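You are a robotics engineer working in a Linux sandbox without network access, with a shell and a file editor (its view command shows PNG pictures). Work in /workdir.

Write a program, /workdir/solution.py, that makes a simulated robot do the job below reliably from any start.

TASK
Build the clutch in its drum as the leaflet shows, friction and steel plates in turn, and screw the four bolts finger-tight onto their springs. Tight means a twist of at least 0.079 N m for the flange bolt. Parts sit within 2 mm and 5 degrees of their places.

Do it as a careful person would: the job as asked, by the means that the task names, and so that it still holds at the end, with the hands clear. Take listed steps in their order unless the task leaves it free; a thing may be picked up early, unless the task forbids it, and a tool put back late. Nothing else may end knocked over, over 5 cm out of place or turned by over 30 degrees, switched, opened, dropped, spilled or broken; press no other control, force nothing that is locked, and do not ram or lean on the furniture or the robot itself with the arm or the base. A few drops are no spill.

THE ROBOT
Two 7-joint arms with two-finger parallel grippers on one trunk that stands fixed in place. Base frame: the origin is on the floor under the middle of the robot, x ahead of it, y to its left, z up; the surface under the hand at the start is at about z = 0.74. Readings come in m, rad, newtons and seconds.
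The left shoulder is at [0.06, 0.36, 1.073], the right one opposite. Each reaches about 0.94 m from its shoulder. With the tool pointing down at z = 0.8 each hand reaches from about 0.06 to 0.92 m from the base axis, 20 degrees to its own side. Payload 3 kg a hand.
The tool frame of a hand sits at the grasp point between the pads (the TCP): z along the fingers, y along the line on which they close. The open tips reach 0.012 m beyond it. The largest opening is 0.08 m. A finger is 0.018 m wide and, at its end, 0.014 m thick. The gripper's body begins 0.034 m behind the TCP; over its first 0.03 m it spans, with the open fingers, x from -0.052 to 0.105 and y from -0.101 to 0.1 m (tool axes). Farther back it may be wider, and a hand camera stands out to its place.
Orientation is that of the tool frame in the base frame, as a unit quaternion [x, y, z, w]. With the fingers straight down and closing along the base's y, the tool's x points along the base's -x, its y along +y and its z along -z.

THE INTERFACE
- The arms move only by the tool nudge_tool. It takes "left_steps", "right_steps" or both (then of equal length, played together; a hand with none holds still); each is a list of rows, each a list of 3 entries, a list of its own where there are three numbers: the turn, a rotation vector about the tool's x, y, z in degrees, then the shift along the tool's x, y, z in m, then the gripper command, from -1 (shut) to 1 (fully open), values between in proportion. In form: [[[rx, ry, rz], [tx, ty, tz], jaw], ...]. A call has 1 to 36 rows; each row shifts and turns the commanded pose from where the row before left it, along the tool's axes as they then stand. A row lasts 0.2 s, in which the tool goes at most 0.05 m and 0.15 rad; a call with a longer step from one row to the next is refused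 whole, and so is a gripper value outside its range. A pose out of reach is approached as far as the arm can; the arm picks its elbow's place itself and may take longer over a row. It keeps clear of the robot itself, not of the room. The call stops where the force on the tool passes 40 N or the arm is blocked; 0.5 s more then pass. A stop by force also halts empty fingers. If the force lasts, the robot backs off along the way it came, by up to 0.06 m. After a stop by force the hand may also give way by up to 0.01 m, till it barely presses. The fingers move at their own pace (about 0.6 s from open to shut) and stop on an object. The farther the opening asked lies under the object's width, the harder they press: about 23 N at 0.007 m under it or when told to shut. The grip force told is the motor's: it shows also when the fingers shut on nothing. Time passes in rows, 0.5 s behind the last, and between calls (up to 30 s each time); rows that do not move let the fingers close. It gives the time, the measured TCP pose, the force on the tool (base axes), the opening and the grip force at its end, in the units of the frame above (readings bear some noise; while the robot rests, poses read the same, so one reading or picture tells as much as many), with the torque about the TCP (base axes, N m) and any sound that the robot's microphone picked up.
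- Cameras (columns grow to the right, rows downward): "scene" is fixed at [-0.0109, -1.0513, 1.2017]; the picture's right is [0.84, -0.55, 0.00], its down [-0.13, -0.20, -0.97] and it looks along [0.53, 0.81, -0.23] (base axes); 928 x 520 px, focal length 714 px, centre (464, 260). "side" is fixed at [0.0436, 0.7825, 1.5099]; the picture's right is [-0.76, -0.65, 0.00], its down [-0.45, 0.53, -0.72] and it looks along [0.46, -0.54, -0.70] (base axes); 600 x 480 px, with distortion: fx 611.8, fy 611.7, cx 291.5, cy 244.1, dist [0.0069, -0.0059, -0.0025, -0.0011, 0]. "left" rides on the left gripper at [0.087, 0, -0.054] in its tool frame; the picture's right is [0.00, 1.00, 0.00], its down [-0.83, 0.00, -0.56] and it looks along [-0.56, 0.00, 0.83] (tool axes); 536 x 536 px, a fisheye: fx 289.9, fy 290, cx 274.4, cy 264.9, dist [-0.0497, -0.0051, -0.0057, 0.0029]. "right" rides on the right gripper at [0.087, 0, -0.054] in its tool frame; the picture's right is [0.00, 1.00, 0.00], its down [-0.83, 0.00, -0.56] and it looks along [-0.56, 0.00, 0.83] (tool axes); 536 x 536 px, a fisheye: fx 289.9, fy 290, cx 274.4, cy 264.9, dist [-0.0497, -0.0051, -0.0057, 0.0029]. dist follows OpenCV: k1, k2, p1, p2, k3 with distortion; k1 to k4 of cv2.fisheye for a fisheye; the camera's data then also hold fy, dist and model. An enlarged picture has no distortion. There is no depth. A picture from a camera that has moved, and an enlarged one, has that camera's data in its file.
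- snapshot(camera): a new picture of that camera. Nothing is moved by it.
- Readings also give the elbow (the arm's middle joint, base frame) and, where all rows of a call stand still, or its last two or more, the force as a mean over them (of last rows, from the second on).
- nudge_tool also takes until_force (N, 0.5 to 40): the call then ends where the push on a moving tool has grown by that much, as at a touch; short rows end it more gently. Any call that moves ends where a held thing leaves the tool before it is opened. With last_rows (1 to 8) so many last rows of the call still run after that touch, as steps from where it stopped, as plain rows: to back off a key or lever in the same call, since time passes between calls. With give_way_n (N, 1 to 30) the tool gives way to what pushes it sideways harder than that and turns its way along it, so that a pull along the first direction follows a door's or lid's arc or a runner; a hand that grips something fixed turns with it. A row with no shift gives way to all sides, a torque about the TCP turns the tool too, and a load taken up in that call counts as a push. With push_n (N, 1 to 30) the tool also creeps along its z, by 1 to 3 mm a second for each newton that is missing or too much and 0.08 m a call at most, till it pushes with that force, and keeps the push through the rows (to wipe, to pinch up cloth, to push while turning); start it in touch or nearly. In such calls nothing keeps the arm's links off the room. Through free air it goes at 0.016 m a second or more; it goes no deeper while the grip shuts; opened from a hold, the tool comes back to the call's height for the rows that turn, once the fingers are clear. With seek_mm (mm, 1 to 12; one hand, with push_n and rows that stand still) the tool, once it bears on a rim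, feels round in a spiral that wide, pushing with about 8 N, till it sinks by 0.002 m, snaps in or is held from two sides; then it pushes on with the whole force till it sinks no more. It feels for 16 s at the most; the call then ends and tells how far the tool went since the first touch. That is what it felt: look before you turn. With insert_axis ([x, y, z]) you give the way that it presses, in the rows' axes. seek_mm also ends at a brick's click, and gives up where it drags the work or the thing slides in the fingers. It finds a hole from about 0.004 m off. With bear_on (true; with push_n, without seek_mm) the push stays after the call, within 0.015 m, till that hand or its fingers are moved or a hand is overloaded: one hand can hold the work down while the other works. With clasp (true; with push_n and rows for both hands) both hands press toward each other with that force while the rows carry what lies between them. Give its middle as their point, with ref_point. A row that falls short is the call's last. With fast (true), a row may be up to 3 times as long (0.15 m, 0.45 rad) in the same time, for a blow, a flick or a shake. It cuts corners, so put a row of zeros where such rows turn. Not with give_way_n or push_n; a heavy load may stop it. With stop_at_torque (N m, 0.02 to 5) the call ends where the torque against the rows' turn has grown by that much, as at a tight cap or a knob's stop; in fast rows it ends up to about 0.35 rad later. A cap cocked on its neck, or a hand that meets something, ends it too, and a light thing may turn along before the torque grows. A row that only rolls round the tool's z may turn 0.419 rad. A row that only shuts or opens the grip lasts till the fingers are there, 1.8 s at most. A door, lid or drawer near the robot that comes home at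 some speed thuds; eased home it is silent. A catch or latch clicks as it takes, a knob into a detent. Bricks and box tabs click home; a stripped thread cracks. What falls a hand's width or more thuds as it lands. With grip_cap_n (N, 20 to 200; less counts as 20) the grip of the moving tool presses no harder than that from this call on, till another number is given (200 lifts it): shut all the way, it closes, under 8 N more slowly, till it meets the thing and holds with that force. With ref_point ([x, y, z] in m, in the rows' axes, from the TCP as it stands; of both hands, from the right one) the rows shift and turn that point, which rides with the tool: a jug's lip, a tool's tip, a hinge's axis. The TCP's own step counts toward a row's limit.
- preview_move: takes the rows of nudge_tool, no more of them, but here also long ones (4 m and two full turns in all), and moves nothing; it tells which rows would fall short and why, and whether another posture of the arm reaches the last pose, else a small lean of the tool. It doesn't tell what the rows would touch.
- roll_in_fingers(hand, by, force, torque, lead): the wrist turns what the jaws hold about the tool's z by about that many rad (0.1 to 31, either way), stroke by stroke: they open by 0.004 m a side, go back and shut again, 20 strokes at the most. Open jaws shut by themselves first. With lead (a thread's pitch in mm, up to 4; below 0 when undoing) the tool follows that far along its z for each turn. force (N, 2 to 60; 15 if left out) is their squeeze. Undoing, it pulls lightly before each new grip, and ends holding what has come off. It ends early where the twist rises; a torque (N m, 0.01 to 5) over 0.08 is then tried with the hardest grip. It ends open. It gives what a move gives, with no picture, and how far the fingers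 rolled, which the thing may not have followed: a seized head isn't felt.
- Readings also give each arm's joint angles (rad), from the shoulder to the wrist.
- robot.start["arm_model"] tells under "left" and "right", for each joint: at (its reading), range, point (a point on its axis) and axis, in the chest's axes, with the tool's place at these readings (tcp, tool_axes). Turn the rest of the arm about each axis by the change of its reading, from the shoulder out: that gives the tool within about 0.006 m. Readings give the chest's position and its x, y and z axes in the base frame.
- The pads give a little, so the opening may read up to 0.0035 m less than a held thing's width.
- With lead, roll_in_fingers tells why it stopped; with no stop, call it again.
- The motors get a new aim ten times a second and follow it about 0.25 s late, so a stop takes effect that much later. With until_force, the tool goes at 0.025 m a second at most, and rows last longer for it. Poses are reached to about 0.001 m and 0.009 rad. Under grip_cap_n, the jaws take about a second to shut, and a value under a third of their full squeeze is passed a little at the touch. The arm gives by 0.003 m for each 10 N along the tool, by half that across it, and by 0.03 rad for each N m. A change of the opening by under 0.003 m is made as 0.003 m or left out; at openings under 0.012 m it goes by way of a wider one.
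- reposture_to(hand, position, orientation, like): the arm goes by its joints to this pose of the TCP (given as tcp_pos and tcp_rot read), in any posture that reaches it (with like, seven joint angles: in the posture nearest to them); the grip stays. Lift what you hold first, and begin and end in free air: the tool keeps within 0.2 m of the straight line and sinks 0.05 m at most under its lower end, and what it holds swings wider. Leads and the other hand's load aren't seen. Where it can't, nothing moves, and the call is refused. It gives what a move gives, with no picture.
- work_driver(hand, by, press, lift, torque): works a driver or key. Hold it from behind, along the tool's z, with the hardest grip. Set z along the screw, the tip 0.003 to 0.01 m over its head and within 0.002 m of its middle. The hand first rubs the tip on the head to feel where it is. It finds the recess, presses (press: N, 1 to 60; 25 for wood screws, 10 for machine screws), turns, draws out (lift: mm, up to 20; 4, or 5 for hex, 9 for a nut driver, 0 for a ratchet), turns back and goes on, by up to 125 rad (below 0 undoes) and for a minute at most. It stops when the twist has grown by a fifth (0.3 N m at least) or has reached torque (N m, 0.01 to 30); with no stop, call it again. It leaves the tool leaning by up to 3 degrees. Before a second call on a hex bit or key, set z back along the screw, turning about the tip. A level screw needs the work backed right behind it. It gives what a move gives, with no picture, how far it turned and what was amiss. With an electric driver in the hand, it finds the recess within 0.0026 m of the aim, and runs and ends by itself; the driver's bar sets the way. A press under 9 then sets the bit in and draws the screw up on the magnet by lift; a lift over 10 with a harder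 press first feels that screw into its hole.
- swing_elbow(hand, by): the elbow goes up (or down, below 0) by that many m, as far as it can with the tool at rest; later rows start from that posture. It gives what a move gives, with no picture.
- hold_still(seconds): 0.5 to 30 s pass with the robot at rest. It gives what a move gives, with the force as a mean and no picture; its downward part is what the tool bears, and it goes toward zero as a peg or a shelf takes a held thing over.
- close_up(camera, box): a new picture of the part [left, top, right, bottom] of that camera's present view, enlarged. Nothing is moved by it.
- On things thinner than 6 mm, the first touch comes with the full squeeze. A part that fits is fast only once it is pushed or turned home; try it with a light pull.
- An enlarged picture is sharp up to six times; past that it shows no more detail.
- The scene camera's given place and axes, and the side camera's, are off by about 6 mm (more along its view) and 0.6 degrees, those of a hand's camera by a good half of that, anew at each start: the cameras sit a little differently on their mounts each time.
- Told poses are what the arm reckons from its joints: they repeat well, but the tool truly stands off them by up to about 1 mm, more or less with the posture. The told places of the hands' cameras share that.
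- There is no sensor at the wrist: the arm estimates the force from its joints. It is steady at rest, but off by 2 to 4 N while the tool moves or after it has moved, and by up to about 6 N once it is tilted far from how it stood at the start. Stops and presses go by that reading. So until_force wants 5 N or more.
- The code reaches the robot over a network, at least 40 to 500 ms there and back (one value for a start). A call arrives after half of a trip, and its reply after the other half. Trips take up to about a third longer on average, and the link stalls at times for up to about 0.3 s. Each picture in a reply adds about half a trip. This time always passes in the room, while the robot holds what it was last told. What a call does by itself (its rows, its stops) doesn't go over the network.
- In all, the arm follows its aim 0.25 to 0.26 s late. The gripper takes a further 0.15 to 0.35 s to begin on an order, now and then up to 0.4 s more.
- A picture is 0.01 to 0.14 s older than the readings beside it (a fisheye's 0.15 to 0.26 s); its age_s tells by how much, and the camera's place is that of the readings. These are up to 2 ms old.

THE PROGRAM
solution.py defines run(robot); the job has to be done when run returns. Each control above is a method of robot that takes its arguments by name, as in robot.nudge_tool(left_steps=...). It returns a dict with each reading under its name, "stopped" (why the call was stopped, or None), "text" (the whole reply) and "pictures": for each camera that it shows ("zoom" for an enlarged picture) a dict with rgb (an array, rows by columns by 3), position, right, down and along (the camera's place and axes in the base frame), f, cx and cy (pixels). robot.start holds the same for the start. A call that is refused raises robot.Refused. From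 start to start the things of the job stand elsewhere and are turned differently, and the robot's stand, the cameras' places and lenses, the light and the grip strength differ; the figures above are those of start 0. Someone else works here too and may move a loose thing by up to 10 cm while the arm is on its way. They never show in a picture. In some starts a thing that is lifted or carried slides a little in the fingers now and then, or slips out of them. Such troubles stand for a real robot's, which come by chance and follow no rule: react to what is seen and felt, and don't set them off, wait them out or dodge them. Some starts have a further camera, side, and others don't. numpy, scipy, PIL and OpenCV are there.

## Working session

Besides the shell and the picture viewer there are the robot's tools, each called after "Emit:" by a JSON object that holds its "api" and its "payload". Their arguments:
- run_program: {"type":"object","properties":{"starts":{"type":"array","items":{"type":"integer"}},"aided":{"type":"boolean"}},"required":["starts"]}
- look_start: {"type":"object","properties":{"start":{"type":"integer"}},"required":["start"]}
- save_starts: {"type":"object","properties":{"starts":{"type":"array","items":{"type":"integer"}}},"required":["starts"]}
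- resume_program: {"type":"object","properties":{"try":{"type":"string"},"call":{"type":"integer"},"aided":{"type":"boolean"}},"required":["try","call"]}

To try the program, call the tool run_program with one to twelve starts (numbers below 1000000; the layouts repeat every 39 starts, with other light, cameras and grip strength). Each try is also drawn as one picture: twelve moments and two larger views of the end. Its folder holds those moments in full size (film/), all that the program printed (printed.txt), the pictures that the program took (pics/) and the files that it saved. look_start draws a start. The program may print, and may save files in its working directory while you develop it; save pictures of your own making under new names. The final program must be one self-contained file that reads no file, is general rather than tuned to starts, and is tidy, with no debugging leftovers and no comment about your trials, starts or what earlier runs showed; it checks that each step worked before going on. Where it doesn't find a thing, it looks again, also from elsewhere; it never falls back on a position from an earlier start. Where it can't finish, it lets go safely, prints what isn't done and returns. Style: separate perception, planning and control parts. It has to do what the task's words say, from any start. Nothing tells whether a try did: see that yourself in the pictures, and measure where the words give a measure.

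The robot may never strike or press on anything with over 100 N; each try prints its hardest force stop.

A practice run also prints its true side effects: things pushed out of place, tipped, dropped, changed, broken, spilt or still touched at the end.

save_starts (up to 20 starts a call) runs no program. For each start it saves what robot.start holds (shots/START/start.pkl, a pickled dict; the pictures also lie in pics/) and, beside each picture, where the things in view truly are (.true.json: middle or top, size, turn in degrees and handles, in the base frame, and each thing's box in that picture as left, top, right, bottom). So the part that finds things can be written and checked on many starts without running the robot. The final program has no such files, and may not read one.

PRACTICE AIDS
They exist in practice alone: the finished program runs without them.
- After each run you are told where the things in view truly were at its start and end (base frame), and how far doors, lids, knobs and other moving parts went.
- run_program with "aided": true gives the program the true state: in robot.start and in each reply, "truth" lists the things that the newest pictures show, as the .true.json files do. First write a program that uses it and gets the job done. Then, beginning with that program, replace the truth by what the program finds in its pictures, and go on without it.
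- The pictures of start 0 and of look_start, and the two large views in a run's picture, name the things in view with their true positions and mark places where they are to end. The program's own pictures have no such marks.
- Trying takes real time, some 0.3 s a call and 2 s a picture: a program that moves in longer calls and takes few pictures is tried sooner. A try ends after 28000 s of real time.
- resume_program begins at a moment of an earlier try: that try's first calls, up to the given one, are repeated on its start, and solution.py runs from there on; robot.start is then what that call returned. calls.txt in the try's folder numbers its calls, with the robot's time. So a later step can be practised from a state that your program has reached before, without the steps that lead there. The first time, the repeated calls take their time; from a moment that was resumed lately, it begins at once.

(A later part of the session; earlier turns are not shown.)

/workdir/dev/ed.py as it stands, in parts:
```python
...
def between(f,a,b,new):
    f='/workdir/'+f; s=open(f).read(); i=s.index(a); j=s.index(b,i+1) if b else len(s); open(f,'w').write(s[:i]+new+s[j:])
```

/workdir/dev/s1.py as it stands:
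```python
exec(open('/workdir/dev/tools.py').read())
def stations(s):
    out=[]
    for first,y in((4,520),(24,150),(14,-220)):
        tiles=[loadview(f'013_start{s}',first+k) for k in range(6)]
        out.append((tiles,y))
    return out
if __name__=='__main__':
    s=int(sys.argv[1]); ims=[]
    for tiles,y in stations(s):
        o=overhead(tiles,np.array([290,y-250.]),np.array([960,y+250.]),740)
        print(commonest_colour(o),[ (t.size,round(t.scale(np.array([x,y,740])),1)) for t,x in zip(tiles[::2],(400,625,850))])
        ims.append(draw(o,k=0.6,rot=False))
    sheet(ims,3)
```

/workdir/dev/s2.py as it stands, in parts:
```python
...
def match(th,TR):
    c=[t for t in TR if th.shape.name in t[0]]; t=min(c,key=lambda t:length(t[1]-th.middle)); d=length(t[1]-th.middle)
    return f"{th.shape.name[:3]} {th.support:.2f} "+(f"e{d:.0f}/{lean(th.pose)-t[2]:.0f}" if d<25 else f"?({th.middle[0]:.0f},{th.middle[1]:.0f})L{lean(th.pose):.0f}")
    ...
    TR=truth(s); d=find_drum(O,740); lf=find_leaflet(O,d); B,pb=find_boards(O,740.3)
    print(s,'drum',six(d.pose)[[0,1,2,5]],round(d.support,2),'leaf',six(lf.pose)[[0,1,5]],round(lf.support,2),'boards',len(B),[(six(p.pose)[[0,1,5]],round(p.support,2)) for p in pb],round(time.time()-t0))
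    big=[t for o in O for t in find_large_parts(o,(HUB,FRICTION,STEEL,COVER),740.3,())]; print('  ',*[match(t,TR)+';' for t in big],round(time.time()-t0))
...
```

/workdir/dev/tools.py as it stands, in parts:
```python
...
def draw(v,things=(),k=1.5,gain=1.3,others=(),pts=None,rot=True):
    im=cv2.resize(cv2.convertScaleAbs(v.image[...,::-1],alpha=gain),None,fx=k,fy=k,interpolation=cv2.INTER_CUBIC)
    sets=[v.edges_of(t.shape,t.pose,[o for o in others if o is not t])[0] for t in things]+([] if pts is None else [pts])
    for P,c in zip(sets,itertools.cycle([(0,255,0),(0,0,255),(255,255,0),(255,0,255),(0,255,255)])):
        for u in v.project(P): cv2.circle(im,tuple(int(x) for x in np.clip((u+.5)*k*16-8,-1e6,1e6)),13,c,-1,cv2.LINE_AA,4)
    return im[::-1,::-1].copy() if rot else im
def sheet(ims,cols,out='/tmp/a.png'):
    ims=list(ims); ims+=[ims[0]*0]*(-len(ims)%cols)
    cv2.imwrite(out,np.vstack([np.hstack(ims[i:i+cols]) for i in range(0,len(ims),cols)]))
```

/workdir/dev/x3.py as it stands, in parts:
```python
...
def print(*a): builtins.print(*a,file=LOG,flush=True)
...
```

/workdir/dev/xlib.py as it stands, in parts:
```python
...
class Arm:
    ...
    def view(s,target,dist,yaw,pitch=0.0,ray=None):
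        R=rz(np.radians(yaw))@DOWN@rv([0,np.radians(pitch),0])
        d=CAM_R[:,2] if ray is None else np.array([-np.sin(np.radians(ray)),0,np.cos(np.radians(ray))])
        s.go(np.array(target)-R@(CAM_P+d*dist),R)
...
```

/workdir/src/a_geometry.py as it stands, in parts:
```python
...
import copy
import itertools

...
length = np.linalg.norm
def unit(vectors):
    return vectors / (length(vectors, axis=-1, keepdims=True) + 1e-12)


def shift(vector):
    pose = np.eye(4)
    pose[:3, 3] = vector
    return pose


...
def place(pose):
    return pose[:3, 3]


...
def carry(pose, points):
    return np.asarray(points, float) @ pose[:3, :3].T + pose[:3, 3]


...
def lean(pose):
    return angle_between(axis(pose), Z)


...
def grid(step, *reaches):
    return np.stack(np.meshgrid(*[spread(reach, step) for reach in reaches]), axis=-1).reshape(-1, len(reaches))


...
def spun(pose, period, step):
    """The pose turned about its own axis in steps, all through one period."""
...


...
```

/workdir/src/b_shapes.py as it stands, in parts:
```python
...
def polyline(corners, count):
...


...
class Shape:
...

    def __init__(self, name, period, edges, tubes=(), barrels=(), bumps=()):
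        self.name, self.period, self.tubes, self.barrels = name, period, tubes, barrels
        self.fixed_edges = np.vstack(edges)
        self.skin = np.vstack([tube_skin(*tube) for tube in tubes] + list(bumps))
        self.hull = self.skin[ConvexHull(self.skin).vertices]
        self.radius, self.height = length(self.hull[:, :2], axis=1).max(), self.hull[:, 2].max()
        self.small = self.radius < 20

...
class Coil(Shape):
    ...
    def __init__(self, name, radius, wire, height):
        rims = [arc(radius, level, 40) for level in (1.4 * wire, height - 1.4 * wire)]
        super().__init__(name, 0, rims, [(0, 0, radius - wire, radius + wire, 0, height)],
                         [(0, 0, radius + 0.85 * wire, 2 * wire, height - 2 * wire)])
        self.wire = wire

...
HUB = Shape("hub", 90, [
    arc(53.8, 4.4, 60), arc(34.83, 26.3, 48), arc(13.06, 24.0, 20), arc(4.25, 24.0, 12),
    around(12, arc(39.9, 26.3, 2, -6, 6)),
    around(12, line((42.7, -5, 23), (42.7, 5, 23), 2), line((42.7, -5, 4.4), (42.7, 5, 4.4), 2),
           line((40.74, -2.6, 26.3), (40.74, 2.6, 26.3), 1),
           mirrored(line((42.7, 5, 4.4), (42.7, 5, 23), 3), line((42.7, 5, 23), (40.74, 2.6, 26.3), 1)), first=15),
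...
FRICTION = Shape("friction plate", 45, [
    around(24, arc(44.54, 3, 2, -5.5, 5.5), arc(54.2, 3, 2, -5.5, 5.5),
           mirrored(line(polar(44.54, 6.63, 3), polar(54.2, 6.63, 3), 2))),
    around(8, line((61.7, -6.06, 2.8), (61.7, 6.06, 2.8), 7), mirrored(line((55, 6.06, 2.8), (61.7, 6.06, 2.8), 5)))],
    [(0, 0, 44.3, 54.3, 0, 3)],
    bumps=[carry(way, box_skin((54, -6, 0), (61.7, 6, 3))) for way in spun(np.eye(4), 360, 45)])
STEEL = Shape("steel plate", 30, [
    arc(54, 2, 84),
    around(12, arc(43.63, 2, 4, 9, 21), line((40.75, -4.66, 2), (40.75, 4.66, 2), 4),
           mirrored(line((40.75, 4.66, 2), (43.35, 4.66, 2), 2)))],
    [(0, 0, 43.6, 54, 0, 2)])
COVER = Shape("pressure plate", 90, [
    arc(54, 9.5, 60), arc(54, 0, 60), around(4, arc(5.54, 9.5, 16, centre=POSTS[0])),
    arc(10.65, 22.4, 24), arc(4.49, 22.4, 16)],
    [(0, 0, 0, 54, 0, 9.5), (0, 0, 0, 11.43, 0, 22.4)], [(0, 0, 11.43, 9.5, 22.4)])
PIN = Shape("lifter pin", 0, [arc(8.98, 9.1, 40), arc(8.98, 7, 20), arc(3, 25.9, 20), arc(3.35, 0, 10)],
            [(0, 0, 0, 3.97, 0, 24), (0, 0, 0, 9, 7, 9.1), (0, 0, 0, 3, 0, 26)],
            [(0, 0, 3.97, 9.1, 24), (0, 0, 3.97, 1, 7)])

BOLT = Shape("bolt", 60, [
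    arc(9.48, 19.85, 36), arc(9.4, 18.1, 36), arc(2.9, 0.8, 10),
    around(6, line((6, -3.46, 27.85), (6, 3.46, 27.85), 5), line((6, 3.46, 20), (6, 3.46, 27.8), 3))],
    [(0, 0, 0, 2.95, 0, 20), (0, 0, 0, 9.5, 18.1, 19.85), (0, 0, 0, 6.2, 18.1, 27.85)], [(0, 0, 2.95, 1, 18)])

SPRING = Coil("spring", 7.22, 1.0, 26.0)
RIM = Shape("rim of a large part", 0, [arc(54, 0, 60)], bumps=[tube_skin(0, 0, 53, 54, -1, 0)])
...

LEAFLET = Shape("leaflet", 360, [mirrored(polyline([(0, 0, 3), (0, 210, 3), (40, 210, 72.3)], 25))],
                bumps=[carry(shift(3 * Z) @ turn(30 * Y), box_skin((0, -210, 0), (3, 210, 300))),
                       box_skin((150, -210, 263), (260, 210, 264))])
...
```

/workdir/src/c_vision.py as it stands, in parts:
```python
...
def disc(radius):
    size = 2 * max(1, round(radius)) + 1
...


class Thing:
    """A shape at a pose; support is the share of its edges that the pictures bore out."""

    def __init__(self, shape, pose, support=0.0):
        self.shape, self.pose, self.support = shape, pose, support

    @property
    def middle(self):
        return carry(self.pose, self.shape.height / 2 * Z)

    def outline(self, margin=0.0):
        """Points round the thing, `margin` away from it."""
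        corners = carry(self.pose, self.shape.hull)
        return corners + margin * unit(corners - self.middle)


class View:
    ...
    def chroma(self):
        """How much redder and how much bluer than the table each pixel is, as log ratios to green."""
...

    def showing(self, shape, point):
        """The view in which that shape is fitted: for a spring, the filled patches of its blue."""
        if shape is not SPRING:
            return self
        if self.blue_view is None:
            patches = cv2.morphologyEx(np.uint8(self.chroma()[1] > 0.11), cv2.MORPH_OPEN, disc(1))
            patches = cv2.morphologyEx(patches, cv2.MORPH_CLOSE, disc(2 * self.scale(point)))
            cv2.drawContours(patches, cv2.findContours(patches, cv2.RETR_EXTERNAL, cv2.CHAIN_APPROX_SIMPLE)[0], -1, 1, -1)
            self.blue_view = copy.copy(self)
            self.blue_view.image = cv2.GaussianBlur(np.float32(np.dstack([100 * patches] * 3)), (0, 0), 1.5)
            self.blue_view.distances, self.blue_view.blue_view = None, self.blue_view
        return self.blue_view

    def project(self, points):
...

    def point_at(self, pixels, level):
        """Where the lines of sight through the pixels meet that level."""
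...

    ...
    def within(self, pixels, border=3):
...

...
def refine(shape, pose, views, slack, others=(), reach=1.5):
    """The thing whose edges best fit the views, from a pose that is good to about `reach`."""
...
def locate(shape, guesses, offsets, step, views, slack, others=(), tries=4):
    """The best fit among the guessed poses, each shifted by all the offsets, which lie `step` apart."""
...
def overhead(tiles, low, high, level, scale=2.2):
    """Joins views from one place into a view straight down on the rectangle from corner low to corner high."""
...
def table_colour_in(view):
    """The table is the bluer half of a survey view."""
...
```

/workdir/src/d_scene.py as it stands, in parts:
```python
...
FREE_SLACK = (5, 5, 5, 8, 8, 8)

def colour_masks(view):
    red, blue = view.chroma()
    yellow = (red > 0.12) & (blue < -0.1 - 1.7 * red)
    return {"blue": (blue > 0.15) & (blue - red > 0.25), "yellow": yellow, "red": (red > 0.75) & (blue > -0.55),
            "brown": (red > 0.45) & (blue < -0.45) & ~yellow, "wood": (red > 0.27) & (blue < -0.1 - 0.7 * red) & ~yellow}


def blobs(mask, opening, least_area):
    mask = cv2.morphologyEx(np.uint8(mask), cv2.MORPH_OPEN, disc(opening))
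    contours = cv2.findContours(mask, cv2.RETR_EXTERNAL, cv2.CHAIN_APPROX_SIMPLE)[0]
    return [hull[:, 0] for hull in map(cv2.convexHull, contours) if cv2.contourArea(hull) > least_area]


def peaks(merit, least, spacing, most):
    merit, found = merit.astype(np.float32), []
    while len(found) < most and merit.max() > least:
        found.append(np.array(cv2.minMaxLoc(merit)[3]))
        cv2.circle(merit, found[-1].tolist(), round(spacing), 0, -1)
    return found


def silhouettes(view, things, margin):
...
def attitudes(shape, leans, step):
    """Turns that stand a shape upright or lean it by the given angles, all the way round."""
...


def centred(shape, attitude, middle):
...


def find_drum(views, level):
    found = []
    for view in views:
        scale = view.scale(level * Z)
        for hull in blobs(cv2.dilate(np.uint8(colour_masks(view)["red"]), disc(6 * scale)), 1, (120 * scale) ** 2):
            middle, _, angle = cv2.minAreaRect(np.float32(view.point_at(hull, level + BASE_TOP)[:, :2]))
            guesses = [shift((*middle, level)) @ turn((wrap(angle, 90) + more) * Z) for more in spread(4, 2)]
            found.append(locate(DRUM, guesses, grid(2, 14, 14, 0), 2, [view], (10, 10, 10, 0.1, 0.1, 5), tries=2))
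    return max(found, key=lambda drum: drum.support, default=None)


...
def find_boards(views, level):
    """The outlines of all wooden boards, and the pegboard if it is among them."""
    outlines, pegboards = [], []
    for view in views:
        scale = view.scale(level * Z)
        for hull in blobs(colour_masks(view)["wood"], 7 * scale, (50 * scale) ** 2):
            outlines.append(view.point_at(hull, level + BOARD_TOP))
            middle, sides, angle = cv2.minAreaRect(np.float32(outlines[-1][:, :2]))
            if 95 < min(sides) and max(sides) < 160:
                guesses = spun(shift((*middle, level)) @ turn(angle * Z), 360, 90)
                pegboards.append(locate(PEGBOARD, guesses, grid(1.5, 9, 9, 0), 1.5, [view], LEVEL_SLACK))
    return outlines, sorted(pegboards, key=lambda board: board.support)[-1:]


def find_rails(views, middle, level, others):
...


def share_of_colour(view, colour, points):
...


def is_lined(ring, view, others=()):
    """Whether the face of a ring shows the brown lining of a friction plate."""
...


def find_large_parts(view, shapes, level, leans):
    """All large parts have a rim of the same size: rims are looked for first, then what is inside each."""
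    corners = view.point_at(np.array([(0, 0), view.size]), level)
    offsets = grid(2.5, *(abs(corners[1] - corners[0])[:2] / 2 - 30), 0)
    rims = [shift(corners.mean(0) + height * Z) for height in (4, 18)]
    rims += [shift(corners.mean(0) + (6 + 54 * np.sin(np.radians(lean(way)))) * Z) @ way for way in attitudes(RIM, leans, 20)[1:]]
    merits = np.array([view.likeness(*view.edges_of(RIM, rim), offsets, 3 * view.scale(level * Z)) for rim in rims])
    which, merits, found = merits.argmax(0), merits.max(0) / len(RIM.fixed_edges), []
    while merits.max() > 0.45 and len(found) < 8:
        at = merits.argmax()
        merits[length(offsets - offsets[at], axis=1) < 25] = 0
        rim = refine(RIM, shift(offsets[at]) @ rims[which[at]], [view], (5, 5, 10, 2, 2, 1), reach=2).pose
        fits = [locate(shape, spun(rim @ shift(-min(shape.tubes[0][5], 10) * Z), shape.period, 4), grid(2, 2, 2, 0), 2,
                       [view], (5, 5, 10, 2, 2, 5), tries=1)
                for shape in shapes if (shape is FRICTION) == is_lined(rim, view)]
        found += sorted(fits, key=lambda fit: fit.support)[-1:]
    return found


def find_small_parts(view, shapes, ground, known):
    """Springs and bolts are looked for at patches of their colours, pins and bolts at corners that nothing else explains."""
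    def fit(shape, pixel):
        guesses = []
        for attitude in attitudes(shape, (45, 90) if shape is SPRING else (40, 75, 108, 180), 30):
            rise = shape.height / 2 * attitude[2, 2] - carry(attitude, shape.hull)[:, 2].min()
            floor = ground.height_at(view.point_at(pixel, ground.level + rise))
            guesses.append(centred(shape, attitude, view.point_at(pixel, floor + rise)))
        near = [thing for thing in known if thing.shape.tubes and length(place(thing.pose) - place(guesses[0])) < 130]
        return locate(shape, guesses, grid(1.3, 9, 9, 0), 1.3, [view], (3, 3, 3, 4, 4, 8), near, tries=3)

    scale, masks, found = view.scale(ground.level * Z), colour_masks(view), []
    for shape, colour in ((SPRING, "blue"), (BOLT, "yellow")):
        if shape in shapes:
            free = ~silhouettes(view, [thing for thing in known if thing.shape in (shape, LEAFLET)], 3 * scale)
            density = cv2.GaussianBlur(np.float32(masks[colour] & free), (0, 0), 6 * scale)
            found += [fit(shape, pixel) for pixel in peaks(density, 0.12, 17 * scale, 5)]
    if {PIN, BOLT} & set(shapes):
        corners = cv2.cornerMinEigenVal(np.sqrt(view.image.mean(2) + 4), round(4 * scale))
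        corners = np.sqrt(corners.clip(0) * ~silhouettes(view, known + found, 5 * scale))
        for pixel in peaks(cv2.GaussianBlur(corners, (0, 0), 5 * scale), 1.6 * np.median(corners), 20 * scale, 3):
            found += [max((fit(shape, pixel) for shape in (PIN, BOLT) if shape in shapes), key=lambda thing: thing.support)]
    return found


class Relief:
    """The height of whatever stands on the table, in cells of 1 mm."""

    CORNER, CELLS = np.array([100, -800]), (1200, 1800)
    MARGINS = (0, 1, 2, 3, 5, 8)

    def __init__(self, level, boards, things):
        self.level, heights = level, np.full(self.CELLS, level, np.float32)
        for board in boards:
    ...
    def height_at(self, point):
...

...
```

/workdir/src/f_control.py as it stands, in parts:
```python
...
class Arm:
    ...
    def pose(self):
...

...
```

```bash
cd /workdir && python - <<'E'
import sys; sys.path.insert(0,'dev'); from ed import *
sub('src/b_shapes.py','polyline([(0, 0, 3), (0, 210, 3), (40, 210, 72.3)], 25)','polyline([(0, 110, 3), (0, 210, 3), (20, 210, 37.6)], 25)')
between('src/d_scene.py','def blobs(','def peaks(','''def blobs(mask, closing, opening, least_area):
    """The convex outlines of the large patches in a mask."""
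    mask = cv2.morphologyEx(filled(mask, closing), cv2.MORPH_OPEN, disc(opening))
    return [hull[:, 0] for hull in map(cv2.convexHull, contours(mask)) if cv2.contourArea(hull) > least_area]


''')
sub('src/c_vision.py','''class Thing:''','''def contours(mask):
    return cv2.findContours(mask, cv2.RETR_EXTERNAL, cv2.CHAIN_APPROX_SIMPLE)[0]


def filled(mask, closing):
    """The mask without specks, narrow gaps and holes."""
    mask = cv2.morphologyEx(cv2.morphologyEx(np.uint8(mask), cv2.MORPH_OPEN, disc(1)), cv2.MORPH_CLOSE, disc(closing))
    return cv2.drawContours(mask, contours(mask), -1, 1, -1)


class Thing:''')
between('src/c_vision.py','            patches = cv2.morphologyEx(np.uint8(self.chroma()','            self.blue_view = copy','''            patches = filled(self.chroma()[1] > 0.11, 2 * self.scale(point))
''')
sub('src/d_scene.py','''blobs(cv2.dilate(np.uint8(colour_masks(view)["red"]), disc(6 * scale)), 1, (120 * scale) ** 2)''','''blobs(cv2.dilate(filled(colour_masks(view)["red"], 1), disc(20 * scale)), 1, 1, (160 * scale) ** 2)''')
sub('src/d_scene.py','''["wood"], 7 * scale,''','''["wood"], 1, 7 * scale,''')
between('src/d_scene.py','    while merits.max() > 0.45','def find_small_parts','''    while merits.max() > 0.45 and len(found) < 8:
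        at = merits.argmax()
        merits[length(offsets - offsets[at], axis=1) < 25] = 0
        rim = refine(RIM, shift(offsets[at]) @ rims[which[at]], [view], (5, 5, 5, 2, 2, 1), reach=2).pose
        shifts = grid(2, 2, 2, 6) @ np.array([X, Y, 2.5 * unit(place(view.camera) - place(rim))])
        fits = [locate(shape, spun(rim @ shift(-shape.tubes[0][5] * Z), shape.period, 4), shifts, 2, [view], FREE_SLACK, tries=3)
                for shape in shapes if (shape is FRICTION) == is_lined(rim, view)]
        found += sorted(fits, key=lambda fit: fit.support)[-1:]
    return [thing for thing in found if thing.support > 0.35]


''')
between('src/d_scene.py','def find_small_parts','class Relief','''def find_small_parts(view, shapes, ground, known):
    """Springs and bolts are looked for at patches of their colours, pins and bolts at unexplained corners."""
    def fit(shape, pixel):
        guesses = []
        for attitude in attitudes(shape, shape.resting_leans, 30):
            rise = shape.height / 2 * attitude[2, 2] - carry(attitude, shape.hull)[:, 2].min()
            floor = ground.height_at(view.point_at(pixel, ground.level + rise))
            guesses.append(centred(shape, attitude, view.point_at(pixel, floor + rise)))
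        return locate(shape, guesses, grid(1.3, 9, 9, 0), 1.3, [view], (3, 3, 3, 4, 4, 8),
                      neighbours(known, place(guesses[0])), tries=3)

    def plausible(thing):
        core = carry(thing.pose, thing.shape.skin[::10])
        wooden, yellow = (share_of_colour(view, colour, core) for colour in ("wood", "yellow"))
        coloured = {SPRING: True, PIN: wooden + yellow < 0.4, BOLT: yellow > 0.03}[thing.shape]
        return coloured and thing.support > 0.28 and view.within(view.project(thing.outline(8))).all()

    scale, found = view.scale(ground.level * Z), []
    for shape, colour in ((SPRING, "blue"), (BOLT, "yellow")):
        if shape in shapes:
            free = ~silhouettes(view, [thing for thing in known if thing.shape in (shape, LEAFLET)], 3 * scale)
            density = cv2.GaussianBlur(np.float32(view.colours[colour] & free), (0, 0), 6 * scale)
            found += [fit(shape, pixel) for pixel in peaks(density, 0.1, 19 * scale, 6)]
    corners = np.sqrt(cv2.cornerMinEigenVal(np.sqrt(view.image.mean(2) + 4), round(4 * scale)).clip(0))
    density = cv2.GaussianBlur(corners * ~silhouettes(view, known + found, 5 * scale), (0, 0), 5 * scale)
    for pixel in peaks(density, 1.8 * np.median(corners), 20 * scale, 4):
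        found += [fit(shape, pixel) for shape in (PIN, BOLT) if shape in shapes]
    return [thing for thing in found if plausible(thing)]


''')
between('src/d_scene.py','def colour_masks','def blobs','''def neighbours(things, point):
    """The things that may hide something at that point."""
    return [thing for thing in things if thing.shape.tubes and length(thing.middle - point) < thing.shape.radius + 45]


''')
sub('src/d_scene.py','colour_masks(view)','view.colours',0)
sub('src/c_vision.py','''    def showing(''','''    @functools.cached_property
    def colours(self):
        red, blue = self.chroma()
        yellow = (red > 0.12) & (blue < -0.1 - 1.7 * red)
        return {"blue": (blue > 0.15) & (blue - red > 0.25), "yellow": yellow, "red": (red > 0.75) & (blue > -0.55),
                "brown": (red > 0.45) & (blue < -0.45) & ~yellow, "wood": (red > 0.27) & (blue < -0.1 - 0.7 * red) & ~yellow}

    def showing(''')
sub('src/a_geometry.py','import itertools','import functools\nimport itertools')
sub('src/b_shapes.py','''barrels=(), bumps=()):
        self.name, self.period, self.tubes, self.barrels = name, period, tubes, barrels
''','''barrels=(), bumps=(), resting_leans=()):
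        self.name, self.period, self.resting_leans = name, period, resting_leans
        self.tubes, self.barrels = tubes, barrels
''')
sub('src/b_shapes.py','2 * wire, height - 2 * wire)])','2 * wire, height - 2 * wire)], resting_leans=(90,))')
sub('src/b_shapes.py','(0, 0, 3.97, 1, 7)])','(0, 0, 3.97, 1, 7)], resting_leans=(52, 108))')
sub('src/b_shapes.py','[(0, 0, 2.95, 1, 18)])','[(0, 0, 2.95, 1, 18)],\n    resting_leans=(70,))')
between('dev/s2.py',"    print(s,'drum'",None,'''    print(s,'drum',round(d.support,2),'leaf',(place(lf.pose)-place(d.pose))[:2].round(),round(lf.support,2),'boards',len(B),len(pb),end=' ')
    def nms(L):
        o=[]
        for t in sorted(L,key=lambda t:-t.support):
            if all(length(t.middle-u.middle)>13 for u in o): o.append(t)
        return o
    big=nms([t for o in O for t in find_large_parts(o,(HUB,FRICTION,STEEL,COVER),740.3,())]); print(len(big),*[match(t,TR)+';' for t in big if t.support<.62])
    rails=[find_rails([min(O,key=lambda o:abs(o.camera[1,3]-t.pose[1,3]))],t.middle,740.3,[t]) for t in big if t.shape in(FRICTION,STEEL)]
    g=Relief(740.3,B,[d]+pb); sm=nms([t for o in O for t in find_small_parts(o,(PIN,BOLT,SPRING),g,[d,lf]+pb+big+rails)])
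    sure=[t for t in sm if t.support>.62 and lean(t.pose)<8]
    print('  ',[sum(t.shape is k for t in sure) for k in(PIN,BOLT,SPRING)],*[match(t,TR)+';' for t in sorted(sm,key=lambda t:(t.shape.name,-t.support)) if t not in sure],round(time.time()-t0))
''')
E
python dev/s2.py 3 4 5 9 10 11 > /tmp/o1 2>&1 & python dev/s2.py 13 15 20 26 31 37 >/tmp/o2 2>&1; wait; cat /tmp/o1 /tmp/o2
```

```text
3 drum 0.64 leaf [103. -24.] 0.59 boards 5 1 9 hub 0.61 e3/0; pre 0.59 e2/-4; fri 0.53 e2/3; fri 0.52 e2/0;
   [1, 4, 2] lif 0.29 ?(904,738)L52; spr 0.73 e1/2; spr 0.49 e2/2; 11
4 drum 0.72 leaf [108.  51.] 0.74 boards 7 1 9 fri 0.57 e2/0; fri 0.49 e2/1;
   [0, 4, 2] lif 0.47 e9/-57; lif 0.40 ?(765,705)L111; lif 0.32 ?(854,692)L114; 11
5 drum 0.76 leaf [98. -0.] 0.74 boards 7 1 9 hub 0.61 e2/1; fri 0.57 e2/0; pre 0.55 e2/-6; fri 0.46 e1/1;
   [1, 4, 3] lif 0.35 ?(876,304)L108; lif 0.29 ?(903,738)L51; spr 0.81 e2/-4; 9
9 drum 0.76 leaf [106.  44.] 0.79 boards 6 1 9 fri 0.55 e1/0; fri 0.50 e1/1; pre 0.50 e3/-6;
   [1, 4, 2] lif 0.34 ?(762,699)L106; spr 0.73 e1/4; spr 0.57 e1/0; 11
10 drum 0.73 leaf [107.  -0.] 0.81 boards 7 1 9 fri 0.58 e2/0; fri 0.52 e1/1;
   [1, 3, 3] bol 0.53 e5/-38; 10
11 drum 0.74 leaf [105.   9.] 0.7 boards 7 1 9
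   [0, 3, 3] bol 0.36 ?(667,46)L2; lif 0.38 e3/-25; lif 0.37 ?(501,-403)L53; lif 0.34 ?(871,366)L53; spr 0.79 e3/-1; 11
13 drum 0.72 leaf [114. -46.] 0.69 boards 9 1 9 ste 0.56 e1/0; hub 0.55 e3/1;
   [1, 2, 3] bol 0.61 ?(684,150)L2; bol 0.35 e5/-38; lif 0.54 ?(628,392)L109; lif 0.32 ?(502,-403)L50; lif 0.30 ?(904,-61)L51; lif 0.30 ?(899,364)L54; spr 0.52 e1/0; 13
15 drum 0.72 leaf [109.   5.] 0.65 boards 5 1 9
   [1, 4, 3] lif 0.40 ?(780,705)L112; lif 0.33 ?(860,-363)L54; spr 0.81 e1/-3; 12
20 drum 0.79 leaf [99.  1.] 0.41 boards 7 1 9 fri 0.59 e2/0; fri 0.55 e2/0;
   [1, 4, 3] lif 0.29 ?(810,355)L51; spr 0.86 e7/84; 10
26 drum 0.7 leaf [118.  15.] 0.6 boards 6 1 9 ste 0.62 e1/0;
   [1, 2, 3] bol 0.60 e2/1; bol 0.40 e0/2; bol 0.35 e24/1; lif 0.30 ?(853,375)L55; spr 0.46 e0/1; 12
31 drum 0.74 leaf [97.  0.] 0.7 boards 9 1 9 hub 0.59 e2/0; fri 0.56 e3/0;
   [1, 4, 2] lif 0.44 ?(926,415)L106; lif 0.34 ?(496,-406)L108; spr 0.83 e2/2; spr 0.73 e2/4; 11
37 drum 0.77 leaf [106.  -3.] 0.78 boards 8 1 9 fri 0.56 e1/0;
   [1, 4, 3] lif 0.33 ?(883,-61)L53; lif 0.31 ?(901,737)L51; lif 0.29 ?(893,357)L55; spr 0.78 e4/-4; 10
```

```bash
cd /workdir && cat > /tmp/t.py <<'E'
import sys; sys.path.insert(0,'/workdir/dev')
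from s2 import *
ims=[]
for s,k in((5,0),(13,1),(26,1)):
    tiles,y=stations(s)[k]; o=overhead(tiles,np.array([392,y-250.]),np.array([960,y+250.]),740,1.7); o.table_colour=table_colour_in(o)
    big=find_large_parts(o,(HUB,FRICTION,STEEL,COVER),740.3,()); B,pb=find_boards([o],740.3)
    im=draw(o,big+pb,k=.75,rot=False)
    for b in B: cv2.polylines(im,[np.int32(o.project(b)*.75)],True,(255,255,255))
    ims.append(im)
sheet(ims,3)
E
python /tmp/t.py
```

```text
(no output)
```

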